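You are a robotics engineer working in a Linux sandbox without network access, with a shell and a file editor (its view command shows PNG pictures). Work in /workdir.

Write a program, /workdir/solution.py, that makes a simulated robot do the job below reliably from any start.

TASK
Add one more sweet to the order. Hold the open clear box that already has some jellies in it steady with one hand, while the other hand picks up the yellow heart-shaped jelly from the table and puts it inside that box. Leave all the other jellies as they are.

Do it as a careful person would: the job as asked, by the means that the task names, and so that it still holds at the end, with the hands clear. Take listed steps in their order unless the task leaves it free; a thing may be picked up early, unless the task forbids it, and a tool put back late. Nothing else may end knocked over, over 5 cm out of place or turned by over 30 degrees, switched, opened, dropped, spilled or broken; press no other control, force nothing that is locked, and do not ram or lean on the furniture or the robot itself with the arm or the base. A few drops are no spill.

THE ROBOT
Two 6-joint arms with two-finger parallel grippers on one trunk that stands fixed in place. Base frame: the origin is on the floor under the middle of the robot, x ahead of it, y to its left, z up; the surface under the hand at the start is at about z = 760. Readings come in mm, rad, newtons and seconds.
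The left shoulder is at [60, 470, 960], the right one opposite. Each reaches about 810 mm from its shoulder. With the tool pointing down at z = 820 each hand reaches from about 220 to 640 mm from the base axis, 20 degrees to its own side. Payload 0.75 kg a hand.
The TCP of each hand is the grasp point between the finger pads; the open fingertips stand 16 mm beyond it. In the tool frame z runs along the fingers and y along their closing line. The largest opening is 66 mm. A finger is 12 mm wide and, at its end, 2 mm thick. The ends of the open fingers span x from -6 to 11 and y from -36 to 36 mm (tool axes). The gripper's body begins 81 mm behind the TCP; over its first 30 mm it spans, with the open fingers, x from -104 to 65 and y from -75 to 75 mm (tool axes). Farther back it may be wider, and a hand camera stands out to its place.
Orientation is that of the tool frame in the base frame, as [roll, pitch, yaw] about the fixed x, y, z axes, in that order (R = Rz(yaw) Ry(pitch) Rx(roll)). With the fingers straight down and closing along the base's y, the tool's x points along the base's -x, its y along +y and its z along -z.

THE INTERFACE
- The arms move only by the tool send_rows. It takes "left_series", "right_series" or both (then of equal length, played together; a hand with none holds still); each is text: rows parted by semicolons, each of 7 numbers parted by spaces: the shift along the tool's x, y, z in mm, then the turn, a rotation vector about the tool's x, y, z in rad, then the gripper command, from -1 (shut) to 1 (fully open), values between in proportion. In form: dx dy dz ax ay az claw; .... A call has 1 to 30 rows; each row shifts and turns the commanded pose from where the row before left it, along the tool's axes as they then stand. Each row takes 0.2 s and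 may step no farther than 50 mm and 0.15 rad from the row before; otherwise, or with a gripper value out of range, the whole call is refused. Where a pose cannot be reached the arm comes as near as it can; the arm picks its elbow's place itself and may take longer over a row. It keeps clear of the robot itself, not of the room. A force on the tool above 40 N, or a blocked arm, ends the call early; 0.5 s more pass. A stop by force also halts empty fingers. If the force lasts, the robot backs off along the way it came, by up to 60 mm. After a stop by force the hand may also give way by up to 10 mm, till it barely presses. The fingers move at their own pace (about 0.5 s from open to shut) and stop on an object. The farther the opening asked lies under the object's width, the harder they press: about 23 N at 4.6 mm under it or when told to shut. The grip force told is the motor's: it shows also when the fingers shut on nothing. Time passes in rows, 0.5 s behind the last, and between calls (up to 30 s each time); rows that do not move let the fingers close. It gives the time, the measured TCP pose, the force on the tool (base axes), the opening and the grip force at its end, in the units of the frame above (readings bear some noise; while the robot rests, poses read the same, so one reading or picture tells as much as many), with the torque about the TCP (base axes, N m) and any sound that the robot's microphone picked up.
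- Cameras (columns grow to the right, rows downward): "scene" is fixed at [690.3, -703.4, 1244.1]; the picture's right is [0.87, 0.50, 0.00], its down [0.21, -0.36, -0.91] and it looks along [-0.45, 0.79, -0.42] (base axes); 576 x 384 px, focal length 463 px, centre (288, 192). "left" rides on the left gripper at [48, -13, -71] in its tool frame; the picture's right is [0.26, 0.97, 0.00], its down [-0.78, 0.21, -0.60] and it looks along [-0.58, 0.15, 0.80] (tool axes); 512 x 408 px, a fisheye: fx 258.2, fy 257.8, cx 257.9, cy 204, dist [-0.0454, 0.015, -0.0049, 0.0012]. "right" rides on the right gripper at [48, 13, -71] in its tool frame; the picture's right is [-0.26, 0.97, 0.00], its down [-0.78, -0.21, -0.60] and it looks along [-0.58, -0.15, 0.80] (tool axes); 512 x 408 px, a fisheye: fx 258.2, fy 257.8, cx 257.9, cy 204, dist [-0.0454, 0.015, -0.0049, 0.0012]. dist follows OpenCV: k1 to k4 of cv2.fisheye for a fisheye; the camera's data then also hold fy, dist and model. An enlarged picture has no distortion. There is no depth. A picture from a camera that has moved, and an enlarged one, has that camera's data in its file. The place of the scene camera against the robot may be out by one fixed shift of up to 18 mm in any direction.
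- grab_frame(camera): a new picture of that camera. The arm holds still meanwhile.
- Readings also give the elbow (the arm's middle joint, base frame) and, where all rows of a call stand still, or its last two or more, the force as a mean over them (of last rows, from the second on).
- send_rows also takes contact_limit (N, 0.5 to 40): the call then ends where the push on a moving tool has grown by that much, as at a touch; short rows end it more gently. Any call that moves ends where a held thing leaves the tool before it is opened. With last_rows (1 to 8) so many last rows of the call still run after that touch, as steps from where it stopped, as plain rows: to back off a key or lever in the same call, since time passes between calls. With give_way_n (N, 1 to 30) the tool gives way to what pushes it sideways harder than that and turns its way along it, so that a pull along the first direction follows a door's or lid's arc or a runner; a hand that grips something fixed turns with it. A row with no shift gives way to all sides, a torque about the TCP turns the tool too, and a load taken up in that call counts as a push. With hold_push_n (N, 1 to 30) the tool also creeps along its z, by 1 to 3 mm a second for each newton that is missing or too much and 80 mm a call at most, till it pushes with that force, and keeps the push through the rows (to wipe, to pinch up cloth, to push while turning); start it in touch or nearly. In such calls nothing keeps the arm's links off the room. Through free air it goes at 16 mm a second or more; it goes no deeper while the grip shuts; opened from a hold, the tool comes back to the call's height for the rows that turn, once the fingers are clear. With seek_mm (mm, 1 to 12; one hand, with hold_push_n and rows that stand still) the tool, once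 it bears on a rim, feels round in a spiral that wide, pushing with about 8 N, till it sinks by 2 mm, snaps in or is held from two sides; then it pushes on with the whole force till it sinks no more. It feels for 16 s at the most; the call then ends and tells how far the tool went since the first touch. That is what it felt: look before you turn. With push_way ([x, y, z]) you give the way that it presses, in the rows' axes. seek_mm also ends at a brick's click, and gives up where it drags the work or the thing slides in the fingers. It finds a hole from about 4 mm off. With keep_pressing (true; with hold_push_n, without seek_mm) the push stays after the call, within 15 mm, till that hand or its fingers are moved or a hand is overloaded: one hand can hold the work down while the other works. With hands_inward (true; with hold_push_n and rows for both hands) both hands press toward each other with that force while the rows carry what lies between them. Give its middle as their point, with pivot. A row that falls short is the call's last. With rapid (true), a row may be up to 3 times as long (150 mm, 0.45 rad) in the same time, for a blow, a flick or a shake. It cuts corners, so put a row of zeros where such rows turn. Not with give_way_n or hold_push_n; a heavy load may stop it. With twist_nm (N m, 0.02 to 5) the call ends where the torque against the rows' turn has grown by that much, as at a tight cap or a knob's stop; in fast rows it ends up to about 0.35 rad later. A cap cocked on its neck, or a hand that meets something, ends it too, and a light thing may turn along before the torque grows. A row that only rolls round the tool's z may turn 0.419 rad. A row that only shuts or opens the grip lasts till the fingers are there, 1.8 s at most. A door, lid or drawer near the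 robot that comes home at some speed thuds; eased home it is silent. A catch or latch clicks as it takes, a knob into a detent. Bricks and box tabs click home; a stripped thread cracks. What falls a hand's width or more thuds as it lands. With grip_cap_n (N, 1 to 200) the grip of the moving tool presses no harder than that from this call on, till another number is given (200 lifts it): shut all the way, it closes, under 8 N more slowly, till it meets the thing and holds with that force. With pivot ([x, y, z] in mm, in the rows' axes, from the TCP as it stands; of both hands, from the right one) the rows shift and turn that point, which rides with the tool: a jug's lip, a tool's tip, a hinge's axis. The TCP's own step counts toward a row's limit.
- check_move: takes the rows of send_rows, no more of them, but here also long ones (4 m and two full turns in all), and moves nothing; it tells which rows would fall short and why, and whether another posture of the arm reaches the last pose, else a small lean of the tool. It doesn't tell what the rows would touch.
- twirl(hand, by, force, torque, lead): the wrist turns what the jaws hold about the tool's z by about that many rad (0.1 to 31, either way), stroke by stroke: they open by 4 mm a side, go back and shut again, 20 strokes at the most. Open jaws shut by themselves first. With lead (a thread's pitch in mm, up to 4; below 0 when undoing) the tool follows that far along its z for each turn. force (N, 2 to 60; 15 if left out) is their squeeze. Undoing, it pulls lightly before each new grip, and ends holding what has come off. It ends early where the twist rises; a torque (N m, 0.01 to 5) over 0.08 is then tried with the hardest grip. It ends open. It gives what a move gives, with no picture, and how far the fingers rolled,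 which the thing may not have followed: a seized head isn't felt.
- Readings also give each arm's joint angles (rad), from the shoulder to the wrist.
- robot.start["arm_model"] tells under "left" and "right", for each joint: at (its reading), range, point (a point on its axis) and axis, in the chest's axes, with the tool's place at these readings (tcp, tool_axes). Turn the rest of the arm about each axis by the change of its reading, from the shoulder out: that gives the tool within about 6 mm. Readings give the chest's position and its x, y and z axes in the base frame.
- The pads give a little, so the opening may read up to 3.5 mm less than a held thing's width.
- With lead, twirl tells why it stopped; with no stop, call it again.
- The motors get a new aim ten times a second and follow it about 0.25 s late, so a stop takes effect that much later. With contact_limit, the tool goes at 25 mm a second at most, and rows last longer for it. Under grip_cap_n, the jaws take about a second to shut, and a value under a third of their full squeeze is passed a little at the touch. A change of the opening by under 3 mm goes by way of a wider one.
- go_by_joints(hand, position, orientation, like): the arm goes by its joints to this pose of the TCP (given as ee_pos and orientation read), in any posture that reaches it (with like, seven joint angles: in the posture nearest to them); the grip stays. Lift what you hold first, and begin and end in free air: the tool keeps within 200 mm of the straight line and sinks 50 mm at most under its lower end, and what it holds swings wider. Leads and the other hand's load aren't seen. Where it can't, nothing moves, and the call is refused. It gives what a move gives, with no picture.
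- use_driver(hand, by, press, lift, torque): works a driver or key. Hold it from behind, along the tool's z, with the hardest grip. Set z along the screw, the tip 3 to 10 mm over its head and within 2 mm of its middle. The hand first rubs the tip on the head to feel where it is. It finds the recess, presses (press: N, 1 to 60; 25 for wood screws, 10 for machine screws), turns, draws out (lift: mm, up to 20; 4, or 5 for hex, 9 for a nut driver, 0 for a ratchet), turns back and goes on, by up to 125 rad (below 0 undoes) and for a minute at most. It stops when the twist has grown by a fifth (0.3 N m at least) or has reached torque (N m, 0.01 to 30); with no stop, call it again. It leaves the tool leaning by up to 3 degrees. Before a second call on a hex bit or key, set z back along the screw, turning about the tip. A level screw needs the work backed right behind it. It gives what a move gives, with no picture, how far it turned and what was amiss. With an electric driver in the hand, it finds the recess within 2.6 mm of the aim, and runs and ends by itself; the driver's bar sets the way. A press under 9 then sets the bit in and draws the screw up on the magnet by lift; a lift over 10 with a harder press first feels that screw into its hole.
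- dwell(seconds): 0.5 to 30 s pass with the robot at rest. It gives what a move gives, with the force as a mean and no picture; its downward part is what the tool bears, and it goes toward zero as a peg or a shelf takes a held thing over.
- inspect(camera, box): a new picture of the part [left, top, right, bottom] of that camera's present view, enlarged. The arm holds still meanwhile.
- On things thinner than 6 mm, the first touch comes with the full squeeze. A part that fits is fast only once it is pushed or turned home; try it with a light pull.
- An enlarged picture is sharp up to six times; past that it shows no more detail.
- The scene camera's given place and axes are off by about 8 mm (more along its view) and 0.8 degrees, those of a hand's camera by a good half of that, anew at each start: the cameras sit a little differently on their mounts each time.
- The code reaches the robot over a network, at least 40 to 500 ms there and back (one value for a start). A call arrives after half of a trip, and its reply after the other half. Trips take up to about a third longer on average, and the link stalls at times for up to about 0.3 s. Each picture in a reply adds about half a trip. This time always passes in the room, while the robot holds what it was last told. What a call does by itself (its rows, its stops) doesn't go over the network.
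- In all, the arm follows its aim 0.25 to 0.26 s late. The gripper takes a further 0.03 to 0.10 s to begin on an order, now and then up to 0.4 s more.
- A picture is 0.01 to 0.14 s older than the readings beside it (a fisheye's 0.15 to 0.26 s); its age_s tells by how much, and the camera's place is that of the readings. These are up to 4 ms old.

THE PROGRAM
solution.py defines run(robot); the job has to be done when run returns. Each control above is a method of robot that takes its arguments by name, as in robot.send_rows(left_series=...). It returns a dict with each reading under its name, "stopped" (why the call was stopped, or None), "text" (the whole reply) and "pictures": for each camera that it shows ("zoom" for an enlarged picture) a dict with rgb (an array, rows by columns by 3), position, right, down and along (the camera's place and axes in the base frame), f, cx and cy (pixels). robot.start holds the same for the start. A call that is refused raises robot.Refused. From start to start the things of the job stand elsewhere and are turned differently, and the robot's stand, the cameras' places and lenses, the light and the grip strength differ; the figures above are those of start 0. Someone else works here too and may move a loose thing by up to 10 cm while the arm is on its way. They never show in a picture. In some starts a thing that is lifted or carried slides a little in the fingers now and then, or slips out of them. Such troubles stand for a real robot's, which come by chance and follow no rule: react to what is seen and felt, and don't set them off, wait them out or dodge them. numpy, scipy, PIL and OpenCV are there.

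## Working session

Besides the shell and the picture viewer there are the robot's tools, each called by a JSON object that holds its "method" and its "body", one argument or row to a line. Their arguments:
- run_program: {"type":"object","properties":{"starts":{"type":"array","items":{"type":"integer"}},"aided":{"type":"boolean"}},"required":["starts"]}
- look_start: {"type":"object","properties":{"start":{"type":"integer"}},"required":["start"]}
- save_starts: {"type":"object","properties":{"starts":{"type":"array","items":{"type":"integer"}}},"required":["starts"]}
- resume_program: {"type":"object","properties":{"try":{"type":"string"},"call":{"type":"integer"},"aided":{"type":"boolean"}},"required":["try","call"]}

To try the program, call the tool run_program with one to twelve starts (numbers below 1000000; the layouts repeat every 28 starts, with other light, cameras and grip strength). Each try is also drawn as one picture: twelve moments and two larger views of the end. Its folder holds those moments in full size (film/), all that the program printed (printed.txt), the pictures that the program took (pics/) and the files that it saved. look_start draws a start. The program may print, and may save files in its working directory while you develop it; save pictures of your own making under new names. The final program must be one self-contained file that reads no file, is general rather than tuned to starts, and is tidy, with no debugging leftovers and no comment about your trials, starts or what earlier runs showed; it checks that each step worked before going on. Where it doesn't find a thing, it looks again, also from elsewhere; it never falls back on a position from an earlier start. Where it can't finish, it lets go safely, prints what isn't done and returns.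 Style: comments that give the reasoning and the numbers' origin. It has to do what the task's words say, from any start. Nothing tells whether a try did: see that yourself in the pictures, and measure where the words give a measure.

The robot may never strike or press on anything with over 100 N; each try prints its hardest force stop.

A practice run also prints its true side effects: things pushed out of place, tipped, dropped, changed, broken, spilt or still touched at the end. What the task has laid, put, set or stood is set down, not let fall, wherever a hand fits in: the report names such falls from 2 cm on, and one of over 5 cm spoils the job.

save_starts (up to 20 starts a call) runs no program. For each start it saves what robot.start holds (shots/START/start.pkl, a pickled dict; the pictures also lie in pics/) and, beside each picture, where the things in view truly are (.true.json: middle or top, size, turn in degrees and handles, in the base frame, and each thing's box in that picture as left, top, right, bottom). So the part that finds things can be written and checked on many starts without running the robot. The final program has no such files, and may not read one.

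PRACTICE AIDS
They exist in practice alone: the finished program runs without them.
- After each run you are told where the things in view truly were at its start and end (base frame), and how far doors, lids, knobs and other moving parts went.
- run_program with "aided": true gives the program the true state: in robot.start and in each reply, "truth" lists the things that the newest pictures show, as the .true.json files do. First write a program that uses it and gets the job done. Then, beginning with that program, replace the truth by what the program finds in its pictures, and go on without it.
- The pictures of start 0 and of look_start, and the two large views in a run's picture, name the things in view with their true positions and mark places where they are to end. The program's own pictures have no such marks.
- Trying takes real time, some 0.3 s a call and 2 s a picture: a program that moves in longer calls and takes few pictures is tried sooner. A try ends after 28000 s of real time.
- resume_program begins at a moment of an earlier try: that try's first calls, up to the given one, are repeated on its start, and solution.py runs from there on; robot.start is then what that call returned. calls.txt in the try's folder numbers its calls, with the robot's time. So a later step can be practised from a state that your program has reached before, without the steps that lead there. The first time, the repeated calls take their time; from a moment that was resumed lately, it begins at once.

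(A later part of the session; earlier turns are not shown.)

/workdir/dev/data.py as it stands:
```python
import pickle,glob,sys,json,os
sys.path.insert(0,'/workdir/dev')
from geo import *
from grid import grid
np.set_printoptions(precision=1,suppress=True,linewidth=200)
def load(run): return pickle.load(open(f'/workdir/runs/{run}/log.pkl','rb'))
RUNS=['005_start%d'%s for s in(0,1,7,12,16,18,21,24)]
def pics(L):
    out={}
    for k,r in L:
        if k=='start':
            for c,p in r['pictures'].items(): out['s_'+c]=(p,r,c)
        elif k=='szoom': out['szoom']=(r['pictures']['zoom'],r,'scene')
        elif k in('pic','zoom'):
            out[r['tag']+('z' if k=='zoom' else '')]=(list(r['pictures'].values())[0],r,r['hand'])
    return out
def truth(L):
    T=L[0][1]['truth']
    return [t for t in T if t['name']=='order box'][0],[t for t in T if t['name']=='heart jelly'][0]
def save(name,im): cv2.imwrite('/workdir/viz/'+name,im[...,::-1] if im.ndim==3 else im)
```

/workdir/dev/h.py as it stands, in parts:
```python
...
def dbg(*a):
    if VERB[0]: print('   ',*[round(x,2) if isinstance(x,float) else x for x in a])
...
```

```bash
cd /workdir && cat src/c_arm.py src/d_plan.py
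```

```text
# ---------------------------------------------------------------- the arms

HAND_LENGTH = 200.0  # wrist to TCP, from the arm model
OPEN = 66.0
# Shoulder to wrist is 606 mm at full stretch. Beyond about 590 the elbow's friction reads as
# a force near the 40 N at which the robot stops, so farther places are reached by leaning.
REACH = 588.0
# Half the angle by which friction lets each joint trail its aim, taken on the low side.
SLACK = np.radians([0.1, 0.8, 0.25, 0.0, 0.1, 0.0])


def pointing_down(yaw):
    return turn(yaw * UP) @ np.diag([-1.0, 1.0, -1.0])


def lean_into_reach(axes, to_shoulder, length, reach):
    """Lean tool axes toward the shoulder, about a point on the tool's axis `length` ahead of
    the wrist, by just as much as brings the wrist within reach (law of cosines)."""
    distance = np.linalg.norm(to_shoulder, axis=-1, keepdims=True)
    allowed = np.arccos(np.clip((distance ** 2 + length ** 2 - reach ** 2) / (2 * distance * length), -1, 1))
    actual = np.arccos(-(unit(to_shoulder) @ axes[:, 2]))[..., None]
    return turn(unit(np.cross(to_shoulder, axes[:, 2])) * np.maximum(actual - allowed, 0)) @ axes


class Arm:
    """One arm with its camera. Poses given to it and told by it are corrected ones: the
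    readings, turned about the wrist by the tilt that its pictures of the box have shown."""

    def __init__(self, robot, side):
        self.robot, self.side = robot, side
        joints = np.array(robot.start["arm_model"][side]["point"]) + robot.start["chest position"]
        self.shoulder = joints[1]
        self.upper, self.fore = np.linalg.norm(np.diff(joints[[1, 3, 5]], axis=0), axis=1)
        self.mount, self.tilt = np.zeros(3), np.zeros(3)
        self.box = None  # the box's place as this arm sees it
        self.opening, self.reach = OPEN, REACH
        self.read(robot.start)
        self.aim, self.slack = self.angles(self.read_tcp, self.read_axes), np.zeros(6)

    def read(self, reply):
        self.read_tcp = np.array(reply[self.side + "_ee_pos"], float)
        self.read_axes = Rotation.from_euler("xyz", reply[self.side + "_orientation"]).as_matrix()
        self.wrist = self.read_tcp - HAND_LENGTH * self.read_axes[:, 2]
        self.gap = reply[self.side + "_finger_gap"]

    @property
    def axes(self):
        return turn(self.tilt) @ self.read_axes

    @property
    def tcp(self):
        return self.wrist + HAND_LENGTH * self.axes[:, 2]

    def angles(self, tcp, axes):
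        """Waist, shoulder (from upright), elbow (from straight) and the three wrist angles."""
        x, y, z = tcp - HAND_LENGTH * axes[:, 2] - self.shoulder
        cosine = (x * x + y * y + z * z - self.upper ** 2 - self.fore ** 2) / (2 * self.upper * self.fore)
        waist, elbow = np.arctan2(y, x), np.arccos(np.clip(cosine, -1, 1))
        shoulder = np.arctan2(np.hypot(x, y), z) - np.angle(self.upper + self.fore * np.exp(1j * elbow))
        forearm = Rotation.from_euler("ZY", [waist, shoulder + elbow])
        return np.r_[waist, shoulder, elbow, (forearm.inv() * Rotation.from_matrix(axes)).as_euler("ZYZ")]

    def pose(self, angles):
        upper_arm = Rotation.from_euler("ZY", angles[:2])
        forearm = upper_arm * Rotation.from_euler("Y", angles[2])
        axes = (forearm * Rotation.from_euler("ZYZ", angles[3:])).as_matrix()
        wrist = self.shoulder + upper_arm.apply(self.upper * UP) + forearm.apply(self.fore * UP)
        return wrist + HAND_LENGTH * axes[:, 2], axes

    def reaching(self, point, axes, ahead=0.0):
        """The pose nearest to these axes that has the point `ahead` of the TCP."""
        # Near full stretch a few mm of reach take a big swing of the elbow, which upsets the
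        # height. So there the lean makes up the difference, and the elbow only turns slightly
        # along with the shoulder: that way the two joints' friction cancels in the force read.
        climb = (point - self.tcp - ahead * self.axes[:, 2])[2]
        reach = np.linalg.norm(self.wrist - self.shoulder) + 0.02 * climb
        reach = reach if -6 < reach - self.reach < 3 else self.reach
        axes = lean_into_reach(axes, self.shoulder - point, HAND_LENGTH + ahead, reach)
        return point - ahead * axes[:, 2], axes

    def yaw_within_range(self, point, yaw):
        """The last joint turns 175 degrees either way; 12 are left for leaning and corrections."""
        x, y, _ = point - self.shoulder
        return np.clip(yaw, *(np.arctan2(y, x) + np.radians([-163, 163])))

    def send(self, rows, **options):
        """Play rows of shift and turn; tells whether they ran to their end."""
        claw = 2 * self.opening / OPEN - 1
        for first in range(0, len(rows), 30):
            series = ";".join(" ".join("%.5f" % value for value in (*row, claw))
                              for row in rows[first:first + 30])
            reply = self.robot.send_rows(**{self.side + "_series": series}, **options)
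            self.read(reply)
            if reply["stopped"]:  # the robot goes on from where it stands
                dbg('STOP', reply["stopped"])
                self.aim, self.slack = self.angles(self.read_tcp, self.read_axes), np.zeros(6)
                return False
        return True

    def move(self, tcp, axes, pace):
        """One straight move, `pace` mm a row. A joint that reverses is first sent through its
        slack; else it would stand still while the others swing the hand off its line."""
        tilt = turn(self.tilt)
        read_axes = tilt.T @ axes
        read_tcp = tcp + HAND_LENGTH * (read_axes - axes)[:, 2]
        start, goal = self.angles(self.read_tcp, self.read_axes), self.angles(read_tcp, read_axes)
        count = 1 + int(max(np.linalg.norm(read_tcp - self.read_tcp) / pace, abs(goal - start).sum() / 0.09))
        rows, last = [], start
        for share in np.arange(1, count + 1) / count:
            now = self.angles(self.read_tcp + share * (read_tcp - self.read_tcp),
                              self.pose(start + share * (goal - start))[1])
            slack = np.clip(self.slack + 6 * (now - last), -SLACK, SLACK)
            aim = self.aim + now - last + slack - self.slack
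            (old_tcp, old_axes), (new_tcp, new_axes) = self.pose(self.aim), self.pose(aim)
            rows.append([*(new_tcp - old_tcp) @ old_axes,
                         *Rotation.from_matrix(old_axes.T @ new_axes).as_rotvec()])
            self.aim, self.slack, last = aim, slack, now
        return self.send(rows + [np.zeros(6)] * 2)  # pictures are up to 0.26 s old: come to rest

    def go(self, tcp, axes, pace=20.0, tolerance=8.0):
        """Move, and make up what the soft joints fall short by; False if the robot stopped it."""
        for _ in range(3):
            if not self.move(tcp, axes, pace):
                return False
            dbg(' go', self.side, tcp, self.tcp - tcp, 'reach %.1f' % np.linalg.norm(self.wrist - self.shoulder), self.gap)
            if np.linalg.norm(self.tcp - tcp) < tolerance:
                break
        return True

    def approach(self, tcp, axes, rise):
        """One stage of a way down, `rise` over its end: the lower, the slower and more exact.
        The joints stick and slip by some 3 mm, so a smaller miss isn't worth correcting."""
        return self.go(tcp, axes, pace=6 + rise / 12, tolerance=4.5 + rise / 20)

    def rise_to(self, height, pace=12.0):
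        """Go straight up; nothing may move sideways until this has worked."""
        for _ in range(6):
            if self.tcp[2] > height - 10:
                return
            self.go(*self.reaching(np.r_[self.tcp[:2], height], self.axes), pace)
        raise Unfinished(f"the {self.side} hand can't rise")

    def set_fingers(self, opening, **options):
        self.opening = min(opening, OPEN)
        self.send([np.zeros(6)] * 6, **options)
        dbg('fingers', self.side, self.gap)

    def picture(self):
        return self.robot.grab_frame(camera=self.side)["pictures"][self.side]

    def look(self):
        return View(self.picture(), self)

    def look_closely(self, view, point, radius):
        """An enlarged view round a point; `view` is a wide one from the present pose."""
        height, width = view.hidden.shape
        half = min(view.lens["f"] * radius / np.linalg.norm(view.origin - point), 150)
        column, row = np.clip(view.project(point), half, [width - half, height - half])
        frame = [int(column - half), int(row - half), int(column + half), int(row + half)]
        return View(self.robot.inspect(camera=self.side, box=frame)["pictures"]["zoom"], self)


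# ---------------------------------------------------------------- where the hand fits

GRIP_DEPTH = 12.0  # the heart's middle beyond the TCP: the fingertips end 7 mm over the table
# The heart is narrowest, 38 mm, with one pad on a flat flank and one on the opposite lobe.
# The four such grips, in the heart's axes: the middle between the pads, and the tool's yaw.
# In the first two the other flank faces the hand's camera; there the heart juts out 8 mm less.
GRIPS = [(np.array([-0.8, y, 11.0]), np.radians(yaw))
         for y, yaw in ((-2.9, 135), (2.9, -135), (-2.9, -45), (2.9, 45))]
RELEASE_GAP = 46.0
STACK_TOP = 48.0  # two jellies on each other, the highest that the box holds
LID_TOP = 112.0  # the lidded boxes, the tallest things on the table


def hand_points(gap):
    """Points on the fingers and the underside of the gripper, in tool axes."""
    patches = [(2.5, 0, 20, 76, -73),  # middle x, y, half sizes, z: the fingers' rail,
               (56, -13, 12, 12, -70),  # the hand's camera,
               (-30, 0, 8, 12, -87), (-86, 0, 24, 24, -97)]  # a bracket and what it carries
    body = [lattice(half_x, half_y, 8, z) + [x, y, 0] for x, y, half_x, half_y, z in patches]
    return np.vstack([part.reshape(-1, 3) for part in [finger_points(gap, -1), finger_points(gap, 1), *body]])


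def beyond_wall(points):
    """How far points (box axes) lie outside the box's sloping inner wall; inside is negative."""
    share = np.clip(points[..., 2] / RIM_TOP, 0, 1)
    half_x, half_y, radius = (low + (high - low) * share for low, high in zip(BOX_FOOT, RIM_INNER))
    x, y = abs(points[..., 0]) - half_x + radius, abs(points[..., 1]) - half_y + radius
    return np.hypot(np.maximum(x, 0), np.maximum(y, 0)) + np.minimum(np.maximum(x, y), 0) - radius


def distance_to(taken, grid, points):
    """Level distance from points to the cells of a grid that are taken; inside is negative."""
    step = grid[0, 1, 0] - grid[0, 0, 0]
    if not taken.any():
        return np.full(points.shape[:-1], 1000.0)
    distance = np.where(taken, 0.5 - ndimage.distance_transform_edt(taken),
                        ndimage.distance_transform_edt(~taken) - 0.5)
    cells = (points - grid[0, 0]) / step
    return step * ndimage.map_coordinates(distance, [cells[..., 1], cells[..., 0]], order=1, mode="nearest")


def plan_setting_down(free, shoulder, reach, heart):
    """The best tool pose for letting go, in box axes: (point GRIP_DEPTH ahead, axes, clearance).
    `heart` holds the heart's points in tool axes.

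    The fingers close across the box with the camera away from the shoulder, as that is the
    only way that the hand can lean toward the shoulder without its camera meeting the rim.
    """
    body = np.vstack([heart, hand_points(RELEASE_GAP)]) - GRIP_DEPTH * UP
    spots = FLOOR_GRID[:, ::2].reshape(-1, 3)
    spots = spots[(distance_to(~free, FLOOR_GRID, spots) > 12) & (beyond_wall(spots) < -20)]
    if not len(spots):
        raise Unfinished("the box has no free floor for the heart")
    plans = []
    for drop in (2, 5, 8, 11):  # the heart's lowest point over the floor as the fingers open
        for yaw, roll in np.radians([(yaw, roll) for yaw in (86, 90, 94) for roll in (-8, 0, 8)]):
            upright = pointing_down(yaw) @ turn([roll, 0, 0])
            middles = spots.copy()
            for _ in range(2):  # a leaning heart hangs lower, which in turn changes the lean
                axes = lean_into_reach(upright, shoulder - middles, HAND_LENGTH + GRIP_DEPTH, reach)
                middles[:, 2] = FLOOR_TOP + drop - (axes[:, 2] @ body[:len(heart)].T).min(1)
            points = middles[:, None] + body @ axes.transpose(0, 2, 1)
            # The wall counts as 30 mm thick, so that it can't pass between the hand's points.
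            wall = np.maximum(abs(beyond_wall(points) - 15) - 15, points[..., 2] - RIM_TOP - 1)
            low = points[:, points[..., 2].min(0) < STACK_TOP + 20]
            jellies = np.maximum(distance_to(~free, FLOOR_GRID, low), low[..., 2] - STACK_TOP)
            jellies[:, len(heart):] -= 3  # a finger could topple a stack: it keeps farther off
            fingers = body[:, 2] > -80
            rooms = np.array([wall[:, fingers].min(1), wall[:, ~fingers].min(1), jellies.min(1)])
            # The hand is steered to about 3 mm. Less room than that is worth a few mm of drop.
            risk = np.exp(-rooms / 3).sum(0) + 0.12 * drop + 0.5 * abs(roll)
            best = risk.argmin()
            plans.append((risk[best], middles[best], axes[best], rooms[:, best].min()))
    return min(plans, key=lambda plan: plan[0])[1:]


def held_points(heart, tcp, axes):
    """The heart's points in tool axes, once the closing fingers have centred it."""
    points = (to_base(heart, HEART_RINGS[:, ::5].reshape(-1, 3)) - tcp) @ axes
    return points - [0, (points[:, 1].min() + points[:, 1].max()) / 2, 0]


def plan_grip(arm, heart, views, cramped):
    """The grip's point (heart axes) and yaw. First the hand must keep off the boxes; next, if
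    the box is cramped, the heart should jut out little; last, it should need little turning."""
    # A place at rim height is clear if any view shows cloth behind it. Boxes are milky, cloth
    # has little blue; what lies nearer to the robot than all cloth is off the table.
    grid = lattice(160, 160, 4, 0.0) + [*heart[:2], TABLE + RIM_TOP]
    clear = np.zeros(grid.shape[:2], bool)
    for view in views:
        top = view.sample(view.rgb, view.project(grid))
        cloth = top[..., 2] < 0.65 * top.max(2)
        clear |= cloth | (grid[..., 0] < grid[0, cloth.any(0).argmax(), 0])
    tall = cv2.morphologyEx((~clear).astype(np.uint8), cv2.MORPH_OPEN, disc(6)) > 0
    tall |= beyond_wall(to_local(arm.box, grid)) < 6
    grips = []
    for number, (point, across) in enumerate(GRIPS):
        for yaw in wrap(heart[3] + across) - np.array([0, 2 * np.pi]):
            if arm.yaw_within_range(heart[:3], yaw) == yaw:
                tcp, axes = arm.reaching(to_base(heart, point), pointing_down(yaw), GRIP_DEPTH)
                points = tcp + hand_points(OPEN) @ axes.T
                room = np.maximum(distance_to(tall, grid, points), points[:, 2] - heart[2] - LID_TOP).min()
                turning = abs(yaw - arm.box[3] + 1.5 * np.pi)
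                grips.append((min(room, 20) + 8 * (cramped and number < 2) - turning, point, yaw))
                dbg('grip', number, np.degrees(yaw), room)
    return max(grips, key=lambda grip: grip[0])[1:]
```

```bash
cd /workdir && cat src/e_job.py; cat dev/build.sh dev/inject.py dev/wrap.py
```

```text
# ---------------------------------------------------------------- the job

CLEAR = TABLE + 160  # TCP height at which fingers and heart pass 25 mm over every box
BOX_GRIP, HEART_GRIP = 15, 4  # N: firm on the wall, gentle on the jelly
HOLDING_GAP = 15  # fingers that stand farther apart than this have the heart between them


class Job:
    def __init__(self, robot):
        self.robot = robot
        self.picker, self.holder = Arm(robot, "left"), Arm(robot, "right")
        self.free = None  # free cells of the box's floor before the heart goes in
        self.before = None  # how that floor looked from the picker
        self.held = None  # the heart's points in tool axes, from its last grip
        self.grip = None  # the holder's pose when it took hold of the box
        self.spot = None  # the heart's middle and the tool axes for setting it down, in box axes

    def calibrate(self):
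        """Find each camera's place on its mount; another background helps if the tips show badly."""
        for arm in (self.picker, self.holder):
            fits = [calibrate_mount(arm, self.robot.start["pictures"][arm.side])]
            for x, yaw in ((400, 0.0), (330, 0.0), (420, 0.8), (420, -0.8)):
                if fits[-1][1] < 0.85:
                    arm.rise_to(CLEAR)
                    arm.go(*arm.reaching(np.array([x, arm.shoulder[1] / 2, TABLE + 240]), pointing_down(yaw)))
                    fits.append(calibrate_mount(arm, arm.picture()))
            arm.mount, agreement = max(fits, key=lambda fit: fit[1])
            if agreement < 0.6:
                raise Unfinished(f"the {arm.side} camera doesn't show its fingertips")

    # ---- the box

    def accept_box(self, arm, view, fit):
        """Take a fit of the rim as this arm's knowledge, with the box's y toward the picker."""
        box, tilt, _ = fit
        if to_local(box, self.picker.shoulder)[1] < 0:
            box[3] += np.pi
        box[3] = wrap(box[3])
        arm.box = box
        arm.tilt = view.tilt = tilt

    def track_box(self, arm):
        """Fit the rim again from the present pose; False if the box is no longer there."""
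        view = arm.look()
        fit = fit_rim(view, arm.box, rough=False)
        if fit is None or np.linalg.norm(fit[0][:3] - arm.box[:3]) > 15:
            return False
        self.accept_box(arm, view, fit)
        return True

    def view_box(self, arm, side):
        """Look at the whole box from above, between the fingers, with the camera over the box's
        end on this side (1: toward the picker). Gives the view, or None."""
        for distance in (210, 180, 240):
            point = to_base(arm.box, [0, 20 * side, RIM_TOP])
            yaw = arm.yaw_within_range(point, arm.box[3] - np.pi + side * np.pi / 2)
            arm.go(*arm.reaching(point, pointing_down(yaw), distance), tolerance=20)
            view = arm.look()
            fit = find_box(view, arm.box)
            if fit is not None:
                self.accept_box(arm, view, fit)
                if fit[2] > 0.68:
                    return view
        return None

    def search_box(self):
        """Find the box with the holding hand: from where it is, then from other places."""
        arm = self.holder
        for post in (None, (400, -150), (450, -300), (450, -50), (330, -250)):
            if post is not None:
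                arm.go(*arm.reaching(np.array([*post, TABLE]), pointing_down(0), 330), tolerance=20)
            view = arm.look()
            fit = find_box(view)
            if fit is not None:
                self.accept_box(arm, view, fit)
                view = self.view_box(arm, 1)
                if view is not None:
                    return view
        raise Unfinished("the open box wasn't found")

    def hold_pose(self, rise):
        """Astride the long wall on the holder's side, well away from the picker's end, with the
        fingertips 20 mm under the rim."""
        arm = self.holder
        side = np.sign(to_local(arm.box, arm.shoulder)[0])
        point = to_base(arm.box, [side * (RIM_INNER[0] + 1), -55, RIM_TOP - 4 + rise])
        return arm.reaching(point, pointing_down(arm.box[3] - np.pi / 2))

    def hold_box(self):
        """Pinch the wall, looking again at each stage of the way down."""
        arm = self.holder
        for _ in range(4):
            view = self.search_box()
            self.free = bare_floor(floor_picture(view, arm.box))
            for rise in (130, 65, 30, 0):
                if not (arm.approach(*self.hold_pose(rise), rise) and self.track_box(arm)):
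                    break
            else:
                arm.set_fingers(20)
                arm.set_fingers(0, grip_cap_n=BOX_GRIP)
                if self.box_is_held():
                    self.grip = arm.tcp, arm.axes
                    self.bear_down()
                    return
                arm.set_fingers(OPEN)
            arm.rise_to(CLEAR)
        raise Unfinished("the box's wall couldn't be gripped")

    def box_is_held(self):
        """The rim keeps the shut fingers about 8 mm apart."""
        return 3 < self.holder.gap < 14

    def bear_down(self):
        """A soft arm creeps on the way it last went, so end by easing the box onto the table."""
        self.holder.move(self.holder.tcp - 2 * UP, self.holder.axes, pace=1)

    def slide_box(self, tcp):
        """Slide the held box over the table at 40 mm/s; slower, it judders and the jellies creep."""
        if not self.holder.go(np.r_[tcp[:2], self.grip[0][2]], self.grip[1], pace=8):
            raise Unfinished("the box doesn't slide")
        self.bear_down()
        if not self.box_is_held():
            raise Unfinished("the box has left the holding hand")

    def survey_room(self):
        """Look into the box with the picking hand; gives the clearance that it will have there.
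        A box too far off for that hand is first drawn nearer, by as little as will do."""
        arm = self.picker
        arm.box = self.holder.box.copy()
        point, yaw = GRIPS[0]
        heart = held_points(np.zeros(4), point + GRIP_DEPTH * UP, pointing_down(yaw))
        for _ in range(3):
            view = self.view_box(arm, -1)
            if view is None:
                raise Unfinished("the picking hand doesn't see the box")
            self.before = floor_picture(view, arm.box)
            self.free |= bare_floor(self.before)
            room = self.plan_spot(heart)
            if room > -2:
                return room
            way = unit((arm.shoulder - arm.box[:3]) * [1, 1, 0])
            shifts = (way * length for length in range(20, 170, 10))
            shift = next((shift for shift in shifts if self.plan_spot(heart, shift) > 0), None)
            if shift is None:
                break
            self.slide_box(self.holder.tcp + shift)
            arm.box[:3] += shift
        raise Unfinished("the free part of the box is out of reach")

    def plan_spot(self, heart, shift=0.0):
        """Choose the spot for the heart (its points in tool axes); gives the clearance."""
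        arm = self.picker
        *self.spot, room = plan_setting_down(self.free, to_local(arm.box, arm.shoulder - shift), arm.reach - 1, heart)
        dbg('plan', self.spot[0], np.degrees(Rotation.from_matrix(self.spot[1] @ pointing_down(0)).as_euler('xyz')), room, heart.min(0), heart.max(0))
        return room

    def heart_in_box(self):
        """Whether a patch of the heart's size has turned yellow or been covered since the survey."""
        view = self.view_box(self.picker, -1)
        if view is None:
            raise Unfinished("the picking hand doesn't see the box")
        now = floor_picture(view, self.picker.box)
        seen = np.isfinite((now + self.before)[..., 0]).all(0)
        new = yellow(now) & ~yellow(self.before) | self.free & ~bare_floor(now)
        dbg('new area', patches(new & seen, 5).sum() * FLOOR_STEP ** 2)
        return patches(new & seen, 5).sum() * FLOOR_STEP ** 2 > 500  # the heart covers 1200 mm2

    # ---- the heart

    def on_table(self, points):
        """Places outside the order box that the picker can get at."""
        outside = beyond_wall(to_local(self.picker.box, points)) > 12
        return outside & (np.linalg.norm((points - self.picker.shoulder)[..., :2], axis=-1) < 700)

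    def search_heart(self):
        """Scan the table from a few posts; gives the heart's place and the views taken."""
        arm, views = self.picker, []
        for post in ((400, 150), (330, 60), (430, 280), (520, 150), (300, 250), (560, 330)):
            point = np.array([*post, TABLE])
            yaw = arm.yaw_within_range(point, arm.box[3] - 1.5 * np.pi)
            arm.go(*arm.reaching(point, pointing_down(yaw), 260), tolerance=20)
            views.append(arm.look())
            for guess in heart_candidates(views[-1], self.on_table):
                fit = fit_heart(arm.look_closely(views[-1], guess[:3] + 12 * UP, 60), guess)
                if fit is not None and (fit[1] > 0.5 or self.held is not None):
                    return fit[0], views
        raise Unfinished("the yellow heart wasn't found on the table")

    def pick_heart(self, cramped):
        """One go at taking the heart. It may be moved meanwhile, so look at each stage."""
        arm = self.picker
        heart, views = self.search_heart()
        for shift in ([40, -30, 0], [0, 0, 0]):
            point = heart[:3] + shift
            yaw = arm.yaw_within_range(point, -2.0 if shift[0] else -0.6)
            arm.go(*arm.reaching(point, pointing_down(yaw), 230), tolerance=20)
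            views.append(arm.look())
        point, yaw = plan_grip(arm, heart, views, cramped)
        for rise in (140, 60, 25, 0):
            goal = arm.reaching(to_base(heart, point + rise * UP), pointing_down(yaw), GRIP_DEPTH)
            fit = fit_heart(arm.look(), heart) if arm.approach(*goal, rise) else None
            if fit is None:
                return False
            moved, turned = np.linalg.norm(fit[0][:3] - heart[:3]), wrap(fit[0][3] - heart[3])
            if moved > 6 + rise / 5 or abs(turned) > 0.25:
                return False
            heart, yaw = fit[0], yaw + turned
        off = (to_base(heart, point) - arm.tcp) @ arm.axes - GRIP_DEPTH * UP
        dbg('grip off', off)
        if np.any(abs(off) > [5, 7, 5]):
            return False
        held = held_points(heart, arm.tcp, arm.axes)
        arm.set_fingers(0, grip_cap_n=HEART_GRIP)
        self.held = held
        return self.heart_is_held()

    def heart_is_held(self):
        return HOLDING_GAP < self.picker.gap < 45

    def spot_pose(self, rise):
        """The pose with the heart this high over its spot. The way in slants by a third of the
        lean, which shares the room gained higher up between the rim and the jellies."""
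        arm = self.picker
        middle, axes = self.spot
        point = to_base(arm.box, middle + rise * unit(2 * UP - axes[:, 2]))
        return arm.reaching(point, turn(arm.box[3] * UP) @ axes, GRIP_DEPTH)

    def lower_heart(self):
        """Carry the heart over the rim and down to its spot; tells whether it is there."""
        arm = self.picker
        for rise in (135, 100, 65, 30, 0):
            if not (arm.approach(*self.spot_pose(rise), rise) and self.heart_is_held()):
                return False
            # Deep in the box the camera loses the rim; until then the box has to be in sight.
            if rise > 50 and not self.track_box(arm) and rise > 80:
                return False
        return np.linalg.norm(self.spot_pose(0)[0] - arm.tcp) < 7

    def set_heart_down(self):
        """Put the held heart on the box's floor; False if it is lost on the way."""
        arm = self.picker
        for _ in range(4):
            arm.rise_to(CLEAR)
            arm.set_fingers(0)
            if not self.heart_is_held():
                return False
            if not self.box_is_held():
                raise Unfinished("the box has left the holding hand")
            self.plan_spot(self.held)
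            if self.lower_heart():
                arm.look()  # DEV
                dbg('release at', to_local(arm.box, arm.tcp + arm.axes @ (GRIP_DEPTH * UP)))
                arm.set_fingers(RELEASE_GAP)
                arm.look()  # DEV
                away = turn(arm.box[3] * UP) @ [0, -6, 50]  # up, and a little off the near wall
                arm.go(*arm.reaching(arm.tcp + away, arm.axes), pace=6, tolerance=20)
                return True
            arm.reach -= 2  # a bent elbow makes less of its friction
        raise Unfinished("the heart couldn't be lowered into the box")

    def put_heart_in(self, cramped):
        arm = self.picker
        for _ in range(6):
            picked = self.pick_heart(cramped)
            if picked:
                self.set_heart_down()
            else:
                arm.set_fingers(OPEN)
            arm.rise_to(CLEAR)
            arm.opening = OPEN
            if picked and self.heart_in_box():
                return
        raise Unfinished("the heart couldn't be brought into the box")

    def stand_by(self, arm):
        """Open, rise and wait on the arm's own side."""
        if arm.opening < OPEN:
            arm.set_fingers(RELEASE_GAP)
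        arm.rise_to(CLEAR)
        arm.opening = OPEN
        point = np.array([340, 0.5 * arm.shoulder[1], TABLE + 270])
        arm.go(*arm.reaching(point, pointing_down(0)), tolerance=30)

    def work(self):
        self.calibrate()
        self.stand_by(self.picker)
        self.hold_box()
        room = self.survey_room()
        self.put_heart_in(cramped=room < 8)
        if np.linalg.norm(self.holder.tcp - self.grip[0]) > 15:
            self.slide_box(self.grip[0])


def run(robot):
    job = Job(robot)
    try:
        job.work()
    except (Unfinished, robot.Refused) as trouble:
        print(f"Not done: the heart is not in the box, because {trouble}.")
    job.stand_by(job.picker)
    job.stand_by(job.holder)
cd /workdir; cat src/[a-e]_*.py dev/wrap.py > solution.py; python -c "import solution"

_send = Arm.send
_N = {'n': 0}
def _drop_send(self, rows, **o):
    if self.side == 'left' and self.opening == 0 and 15 < self.gap < 45 and np.abs(rows).max() > 0:
        _N['n'] += 1
        rs = np.random.RandomState(int(self.robot.start['left_ee_pos'][2] * 10) % 1000)
        f = rs.uniform(*FRAC)
        if _N['n'] == 2:
            k = max(1, int(f * (len(rows) - 2)))
            ser = [" ".join("%.5f" % v for v in (*r, -1 if i < k - 2 else 0.17)) for i, r in enumerate(rows[:k])]
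            ser += ['0 0 0 0 0 0 0.2'] * 4 + ['0 0 0 0 0 0 -1']
            while ser:
                m = len(ser) % 30 or 30
                self.read(self.robot.send_rows(left_series=';'.join(ser[:m]))); ser = ser[m:]
            dbg('STOP injected drop .........', f, self.tcp, self.gap)
            self.aim, self.slack = self.angles(self.read_tcp, self.read_axes), np.zeros(6)
            return False
    return _send(self, rows, **o)
Arm.send = _drop_send


# ---- development wrapper ----
import pickle as _pk, traceback as _tb
_core = run
class _Spy:
    def __init__(s, robot):
        s._r, s.log, s.start, s.Refused = robot, [('start', {}, robot.start)], robot.start, robot.Refused
    def __getattr__(s, n):
        f = getattr(s._r, n)
        def g(**k):
            r = f(**k); s.log.append((n, k, r)); return r
        return g
_F = None
def dbg(*a):
    with np.printoptions(precision=1, suppress=True, linewidth=200):
        print('[%d]' % (len(_S.log) - 1), *[round(x, 2) if isinstance(x, float) else x for x in a], file=_F, flush=True)
def run(robot):
    global _F, _S
    _F = open('dbg.txt', 'w'); _S = _Spy(robot)
    try: _core(_S)
    except Exception: print(_tb.format_exc()[-900:])
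    finally: _pk.dump(_S.log, open('log.pkl', 'wb')); _F.close()
```

```bash
cd /workdir && cat > dev/final.sh <<'EOF'
cd /workdir; cat src/[a-e]_*.py | grep -v '^\s*dbg(' | grep -v '# DEV$' > solution.py; python -c "import solution"; wc solution.py
EOF
sh dev/final.sh; cat dev/h.py dev/rep.py dev/show.py dev/tops.py dev/sub.py; ls runs | tail -12; ls runs/019_start41
```

```text
  922  5713 45212 solution.py
import sys;sys.path.insert(0,'/workdir/dev')
from data import *
from grid import grid as tile
VERB=[1]
def dbg(*a):
    if VERB[0]: print('   ',*[round(x,2) if isinstance(x,float) else x for x in a])
for f in sorted(glob.glob('/workdir/src/[a-e]_*.py')): exec(compile(open(f).read(),f,'exec'))
class FA:
    def __init__(s,r,h,mount=np.zeros(3),tilt=np.zeros(3)):
        s.side=h;s.read_tcp=np.array(r[h+'_ee_pos']);s.read_axes=Rot.from_euler('xyz',r[h+'_orientation']).as_matrix();s.gap=r[h+'_finger_gap']
        s.wrist=s.read_tcp-200*s.read_axes[:,2];s.mount=mount;s.tilt=tilt
def shot(s):
    st=pickle.load(open(f'/workdir/shots/{s}/start.pkl','rb'));T=sum([json.load(open(f))['things'] for f in glob.glob(f'/workdir/shots/{s}/pics/*.true.json')],[])
    b=[t for t in T if t['name']=='order box'][0];h=[t for t in T if t['name']=='heart jelly' and t['centre'][2]<770.5][0]
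    return st,b,h
import re
def nums(t): return np.array([float(x) for x in re.findall(r'-?\d+\.?\d*',t)])
class Try:
    "views of an earlier try, with the mount and tilt that it had then"
    def __init__(s,name):
        name=name if 'start' in name else name.replace('_','_start');s.name=name;s.L=load(name)
        s.D=[(int(l[1:l.index(']')]),l[l.index(']')+1:].strip()) for l in open(f'/workdir/runs/{name}/dbg.txt') if l[0]=='[']
        s.mount={t.split()[1]:nums(t)[:3] for c,t in s.D if t.startswith('mount')}
    def lines(s,k): return [(c,nums(t)) for c,t in s.D if t.startswith(k)]
    def boxfit(s,call):
        h=s.L[call][1]['camera'];F=[(c,n[7],n) for c,n in s.lines('box') if c<=call and s.L[c][1].get('camera')==h and n[7]>.55 and n[6]>.15]
        if not F: return None,np.zeros(3)
        n=max(F,key=lambda f:f[:2])[2];return np.r_[n[:3],np.radians(n[3])],np.radians([*n[4:6],0])
    def view(s,call):
        n,k,r=s.L[call];h=k['camera'];rd=[l[2] for l in s.L[:call] if h+'_ee_pos' in l[2]][-1]
        s.arm=FA(rd,h,s.mount[h],s.boxfit(call)[1]);return View(list(r['pictures'].values())[0],s.arm)
def overlay(v,Q,z=3,size=None):
    im=cv2.resize(v.lens['rgb'],None,fx=z,fy=z,interpolation=cv2.INTER_CUBIC);Q=(Q+.5)*z-.5
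    for q in Q:cv2.circle(im,tuple((q*8).astype(int)),12,(255,0,0),-1,cv2.LINE_AA,3)
    return im if size is None else cv2.getRectSubPix(im,(size,size),tuple(Q.mean(0).round()))
exec(open('/workdir/dev/h.py').read())
np.set_printoptions(precision=0,suppress=True,linewidth=200)
for d in sorted(glob.glob(f'/workdir/runs/{sys.argv[1]}_start*'),key=lambda d:int(d.split('start')[1])):
    T=Try(os.path.basename(d));s=int(T.name[9:]);o=['%d(%d)'%(s,s%28),'n%d'%len(T.L)]
    R=[(i,l[2]) for i,l in enumerate(T.L) if 'left_ee_pos' in l[2]]
    H=np.array([r['right_ee_pos'] for i,r in R if r['right_finger_gap']<14])
    if len(H):o+=['holder %.1f'%np.linalg.norm(H-H[0],axis=1).max()]
    F=max(np.linalg.norm(r[h+'_contact_force']) for i,r in R for h in('left','right'))
    o+=['F%.0f'%F,'stops',[(c,t[20:70]) for c,t in T.D if t.startswith('STOP')],'grips',len(T.lines('grip off')),'rel',*[n for c,n in T.lines('release')],'room',[float(n[6]) for c,n in T.lines('plan')][-1:],'new',[int(n[0]) for c,n in T.lines('new area')]]
    print(*o,open(d+'/printed.txt').read()[-300:].strip())
import sys;sys.path.insert(0,'/workdir/dev')
from data import *
# usage: cols w run:call,call ...
ims=[]
for a in sys.argv[3:]:
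    r,cs=a.split(':');L=load(r.replace('_','_start'))
    cs=[i for i,l in enumerate(L) if i and l[2].get('pictures')] if cs=='all' else [int(c) for c in cs.split(',')]
    for c in cs:
        im=list(L[c][2]['pictures'].values())[0]['rgb'].copy();cv2.putText(im,f'{r}:{c}',(5,25),0,.9,(255,255,0),2);ims.append(im)
w=int(sys.argv[2]);save('a.png',grid(ims,int(sys.argv[1]),w,w*408//512))
exec(open('/workdir/dev/h.py').read())
ims=[];J=np.array([(-52,41),(-5,26),(45,25)])
for n in sys.argv[1:]:
    T=Try(n)
    for c in [c for c,_ in T.lines('free')][1:]:
        v=T.view(c);box,tilt=T.boxfit(c);f=bare_floor(v,box,tilt)[0];print(n,c,box[:3],np.degrees(box[3]).round(1),np.degrees(tilt).round(1))
        t=np.nan_to_num(v.sample(v.rgb,v.project(to_base(box,lattice(80,110,.5,12))))).astype(np.uint8)
        m=cv2.resize(f.astype(np.uint8),t.shape[1::-1],interpolation=0)
        cv2.drawContours(t,cv2.findContours(m,cv2.RETR_LIST,1)[0],-1,(255,0,0),1)
        for j in J:cv2.circle(t,tuple((j+[80,110])*2),41,(0,0,255),1)
        t=t[::-1].copy();cv2.putText(t,f'{n}:{c}',(5,25),0,.7,(0,0,0),2);ims.append(t)
save('a.png',tile(ims,4,321,441))
def sub(p,*pairs):
    s=open(p).read()
    for a,b in zip(pairs[::2],pairs[1::2]):
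        assert s.count(a)==1,(p,a,s.count(a));s=s.replace(a,b)
    open(p,'w').write(s)
def between(p,a,b,new):
    s=open(p).read();i=s.index(a);j=s.index(b,i) if b else len(s);open(p,'w').write(s[:i]+new+s[j:])
018_start37
018_start38
018_start39
018_start40
019_start41
019_start42
019_start43
019_start44
019_start45
019_start46
019_start47
019_start48
calls.txt
dbg.txt
film
film.png
log.pkl
pics
printed.txt
solution.py
```

```bash
cd /workdir && grep -v ' go ' runs/019_start41/dbg.txt | cut -c1-170 | tail -75
```

```text
[12] free [430.5 -92.7 764.8] 0.43
[14] box [428.2 -93.6 765.5] [59.   1.9 -1.2] 0.39 0.96
[16] box [427.7 -93.6 765.3] [59.3  1.8 -1.5] 0.28 0.94
[18] box [427.1 -93.6 765.1] [59.5  1.6 -1.8] 0.23 1.0
[20] box [426.8 -93.6 765. ] [59.5  1.4 -1.9] 0.23 0.96
[21] fingers right 19.8
[22] fingers right 8.7
[27] box [434.3 -93.3 761. ] [54.  -0.8 -0. ] 0.81 0.82
[27] box [390.6 -61.4 760.7] [54.  -0.7  0.1] 0.85 0.53
[27] box [461.  -49.2 759.7] [54.3  0.   0. ] 0.72 0.46
[27] box [ 396.7 -139.2  760.6] [55.3 -1.5  1.1] 0.94 0.21
[27] box [ 386.5 -151.2  758.5] [54.2 -0.4  0.5] 0.91 0.19
[27] free [434.3 -93.3 761. ] 0.43
[27] plan [24.  72.  17.3] [-6.   5.9 85.3] 4.89 [-23.4 -19.1   3.1] [15.1 19.1 22. ]
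[30] heart [423.6 191.2 760.6] 297.87 1.0 1.0 1.0 [100.   41.1  34.4  25.6]
[34] grip 0 72.87 18.22
[34] grip 1 -197.13 35.2
[34] grip 2 -107.13 20.45
[34] grip 3 -17.13 8.0
[37] heart [423.5 191.3 763.1] 297.93 1.0 0.98 1.0 [97.8 41.1 51.1 18.9]
[39] heart [423.  190.  759.7] 297.77 1.0 0.92 0.95 [92.2 46.7 32.2 26.7]
[41] heart [423.  189.6 759.9] 298.35 1.0 0.92 0.97 [92.2 47.8 47.8 43.3]
[43] heart [423.3 189.5 759.8] 297.95 1.0 0.96 0.99 [95.6 36.7 47.8 50. ]
[43] grip off [1.1 0.5 0.3]
[44] fingers left 31.5
[46] fingers left 31.5
[46] plan [20.  70.  18.9] [-5.7  6.8 85.2] 4.21 [-21.9 -19.2   3.2] [16.3 19.2 22.4]
[47] STOP injected drop ......... 0.61 [396.7  58.2 926.4] 0.0
[48] fingers left 0.0
[50] box [435.4 -94.8 761.4] [53.9 -1.  -0.1] 0.84 0.8
[50] box [393.3 -64.7 762.4] [53.7 -1.1 -0.2] 0.87 0.5
[50] box [461.9 -52.1 760.4] [53.8 -0.3  0.1] 0.73 0.45
[50] box [ 492.6 -143.4  744.2] [54.8 -9.9 -9. ] 0.9 0.55
[50] box [ 395.8 -141.1  761.2] [53.9 -1.8  1.3] 0.91 0.24
[50] free [435.4 -94.8 761.4] 0.43
[50] new area 0
[53] heart [484.5 342.9 760.5] 113.32 1.0 0.37 0.0 [36.7 35.6 26.7 35.6]
[54] heart [416.1  63.1 759.7] 289.75 1.0 0.96 0.99 [95.6 32.2 47.8 38.9]
[59] grip 0 64.75 -19.0
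[59] grip 1 -205.25 -30.17
[59] grip 2 -115.25 -2.0
[59] grip 3 -25.25 -30.36
[61] heart [418.7  62.4 760.5] 290.24 1.0 0.9 1.0 [90.  43.3 18.9 31.1]
[64] heart [418.5  62.4 759.6] 290.24 1.0 0.88 1.0 [87.8 26.7 48.9 44.4]
[66] heart [418.   62.3 759.3] 289.27 1.0 0.87 0.97 [86.7 32.2 31.1 37.8]
[68] heart [415.6  53.5 756.3] 289.54 1.0 0.49 0.94 [48.9 35.6 30.  30. ]
[69] fingers left 65.7
[74] heart [526.7 350.5 757.6] 224.19 1.0 0.39 0.0 [33.3 38.9 34.4 30. ]
[75] heart [558.3 388.3 758.8] 275.66 1.0 0.37 0.0 [35.6 27.8 36.7 32.2]
[76] heart [416.1  63.2 759.9] 290.2 1.0 0.94 1.0 [94.4 34.4 44.4 32.2]
[81] grip 0 65.2 -19.0
[81] grip 1 -204.8 -29.91
[81] grip 2 -114.8 -2.0
[81] grip 3 -24.8 -30.07
[83] heart [418.5  62.3 760.6] 290.61 1.0 0.86 1.0 [85.6 24.4 46.7 45.6]
[86] heart [418.6  62.4 760. ] 290.02 1.0 0.86 1.0 [85.6 23.3 50.  35.3]
[88] heart [418.1  62.1 759.1] 289.81 1.0 0.93 0.96 [93.3 37.8 25.6 34.4]
[90] heart [418.1  62.  758.9] 289.28 1.0 0.89 0.93 [88.9 26.7 41.1 28.9]
[90] grip off [ 1.2 -2.   2. ]
[91] fingers left 31.2
[94] fingers left 31.2
[94] plan [24.  72.  20.5] [-5.7  6.9 85.2] 3.92 [-13.8 -19.1   5. ] [24.6 19.1 24.3]
[96] box [434.7 -94.9 760.5] [53.6 -0.9 -0.3] 0.42 0.94
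[98] box [434.4 -95.1 759.6] [53.6 -0.9 -0.2] 0.31 1.0
[100] box [434.3 -95.3 758.9] [53.6 -1.  -0.3] 0.23 1.0
[103] release at [23.5 71.8 21.1]
[104] fingers left 46.4
[109] box [434.4 -95.4 762. ] [53.6 -1.1 -0. ] 0.86 0.79
[109] box [392.5 -65.3 762.5] [53.5 -1.2  0. ] 0.87 0.49
[109] box [461.2 -55.1 761.3] [54.  -0.7  0.1] 0.76 0.46
[109] box [ 493.9 -163.8  761.8] [37.9 -0.6  0.4] 0.69 0.16
[109] box [ 347.3 -130.3  759.7] [53.  -1.8 -0.1] 0.86 0.13
[109] free [434.4 -95.4 762. ] 0.47
[109] new area 2004
[113] fingers right 45.6
```

```bash
cd /workdir && for s in 43 45 47 48; do echo == $s; grep -v ' go ' runs/019_start$s/dbg.txt | grep -A30 'injected' | grep -v '\] box' | cut -c1-150 | head -22; done
```

```text
== 43
[39] STOP injected drop ......... 0.77 [359.9 -32.9 932.3] 0.0
[40] fingers left 0.0
[42] free [ 419.3 -146.5  761.2] 0.44
[42] new area 0
[45] heart [463.4 377.7 760.9] 185.25 1.0 0.37 0.0 [33.3 36.7 33.3 27.8]
[46] heart [475.2 296.5 760.9] 114.7 1.0 0.46 0.0 [45.6 36.7 43.3 27.8]
[47] heart [538.7 335.5 761.5] 134.09 1.0 0.4 0.0 [40.  31.1 30.  26.7]
[48] heart [425.3 332.8 759.3] 13.07 1.0 0.43 0.0 [30.  43.3 40.  34.4]
[51] heart [398.5 247.6 761.7] 214.48 1.0 0.41 0.0 [14.4 26.7 41.1 23.3]
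[52] heart [541.3 327.2 756.5] 132.78 1.0 0.47 0.0 [26.7 46.7 30.  35.6]
[53] heart [474.9 285.5 759.9] 105.14 1.0 0.49 0.0 [41.1 41.1 48.9 23.3]
[54] heart [368.6  37.  760.6] 215.34 1.0 0.46 0.08 [23.3 34.4 20.  45.6]
[57] heart [341.6 345.7 761.3] 318.79 1.0 0.33 0.96 [33.3 22.2 32.2 26.7]
[58] heart [417.6 422.8 759.6] 18.19 1.0 0.46 0.0 [42.2 33.3 26.7 45.6]
[59] heart [422.1 383.1 759.9] -0.85 1.0 0.43 0.0 [43.3 31.1 34.4 28.9]
[60] heart [412.5 468.8 760.1] -0.57 1.0 0.42 0.0 [42.2 22.2 32.2 31.1]
[63] heart [392.7 261.1 761.5] 213.95 0.98 0.4 0.0 [39.8 35.6 35.5 48.5]
[64] heart [475.  300.  759.7] 108.74 0.96 0.5 0.0 [50.  41.1 44.4 41.1]
[65] heart [555.6 305.7 760.3] 83.25 1.0 0.49 0.0 [42.2 48.9 36.7 41.1]
[66] heart [559.7 467.5 758.3] 211.99 1.0 0.28 0.0 [25.6 27.8  9.5 14.4]
[69] heart [391.1 252.3 760. ] 215.34 1.0 0.37 0.0 [33.3 32.2 36.7 24.4]
[70] heart [346.3 335.8 761.1] 312.84 1.0 0.38 0.91 [23.3 17.8 37.8 24.4]
== 45
[40] STOP injected drop ......... 0.72 [383.8  -0.9 931.3] 0.0
[41] fingers left 0.0
[43] free [446.6 -83.  762.4] 0.47
[43] new area 0
[46] heart [509.1 419.3 759.3] 59.36 1.0 0.38 0.0 [33.3 37.8 34.4 30. ]
[47] heart [427.3 403.2 760.4] 20.88 1.0 0.38 0.0 [32.2 34.4 37.8 31.1]
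[48] heart [406.5  82.8 761. ] 189.09 1.0 0.26 0.99 [25.6 21.1 16.7 24.4]
[49] heart [399.2 318.9 763.6] 227.29 1.0 0.39 0.0 [35.6 38.9 25.6 37.8]
[52] heart [390.1 363.2 761.2] 59.57 1.0 0.34 0.0 [21.1 24.1 10.  34.4]
[53] heart [361.6 329.9 760.4] 51.04 0.93 0.27 1.0 [22.2 20.  17.8 27.4]
[54] heart [358.   29.1 760. ] 139.83 1.0 0.39 0.83 [30.  38.9 33.3 18.9]
[55] heart [374.5  56.4 759.9] 280.09 1.0 0.26 0.61 [24.4 20.  25.6 16.7]
[58] heart [371.7 324.  761.4] 54.92 1.0 0.39 0.99 [35.6 37.8 38.9 24.4]
[59] heart [453.3 531.7 757.2] 184.43 1.0 0.43 0.0 [20.  43.3 32.2 31.1]
[60] heart [450.5 532.  762.2] 181.48 1.0 0.39 0.0 [32.2 38.9 21.1 21.1]
[61] heart [430.9 440.  759.1] 2.99 1.0 0.38 0.0 [37.8 24.4 32.2 26.7]
[64] heart [482.1 356.6 760.9] 107.92 0.93 0.5 0.0 [50.  38.9 32.2 43.3]
[65] heart [562.7 378.8 758.7] 97.04 1.0 0.39 0.0 [38.9 37.8 35.6 33.3]
[66] heart [555.4 170.2 759.7] 254.27 1.0 0.37 0.36 [22.2 18.9 33.3 36.7]
[67] heart [627.5 406.8 761. ] 136.23 1.0 0.38 0.0 [36.7 25.6 36.7 37.8]
[70] heart [406.8 326.1 759. ] 223.45 1.0 0.33 0.0 [33.3 30.  28.9 18.9]
[71] heart [358.8 403.2 762.8] 318.4 1.0 0.38 0.88 [26.7 37.8 23.3 24.4]
== 47
[38] STOP injected drop ......... 0.34 [344.1 141.8 922.8] 0.0
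[39] fingers left 0.0
[42] free [444.4 -28.4 763.9] 0.46
[42] new area 1772
[46] fingers right 45.9
== 48
[39] STOP injected drop ......... 0.76 [373.6  56.2 930.1] 0.0
[40] fingers left 0.0
[42] free [434.4 -31.1 765.2] 0.47
[42] new area 792
[46] fingers right 46.0
```

```bash
cd /workdir && python dev/show.py 3 520 019_43:42,50,54 019_45:43 019_47:42 019_48:42
```

```text
(no output)
```

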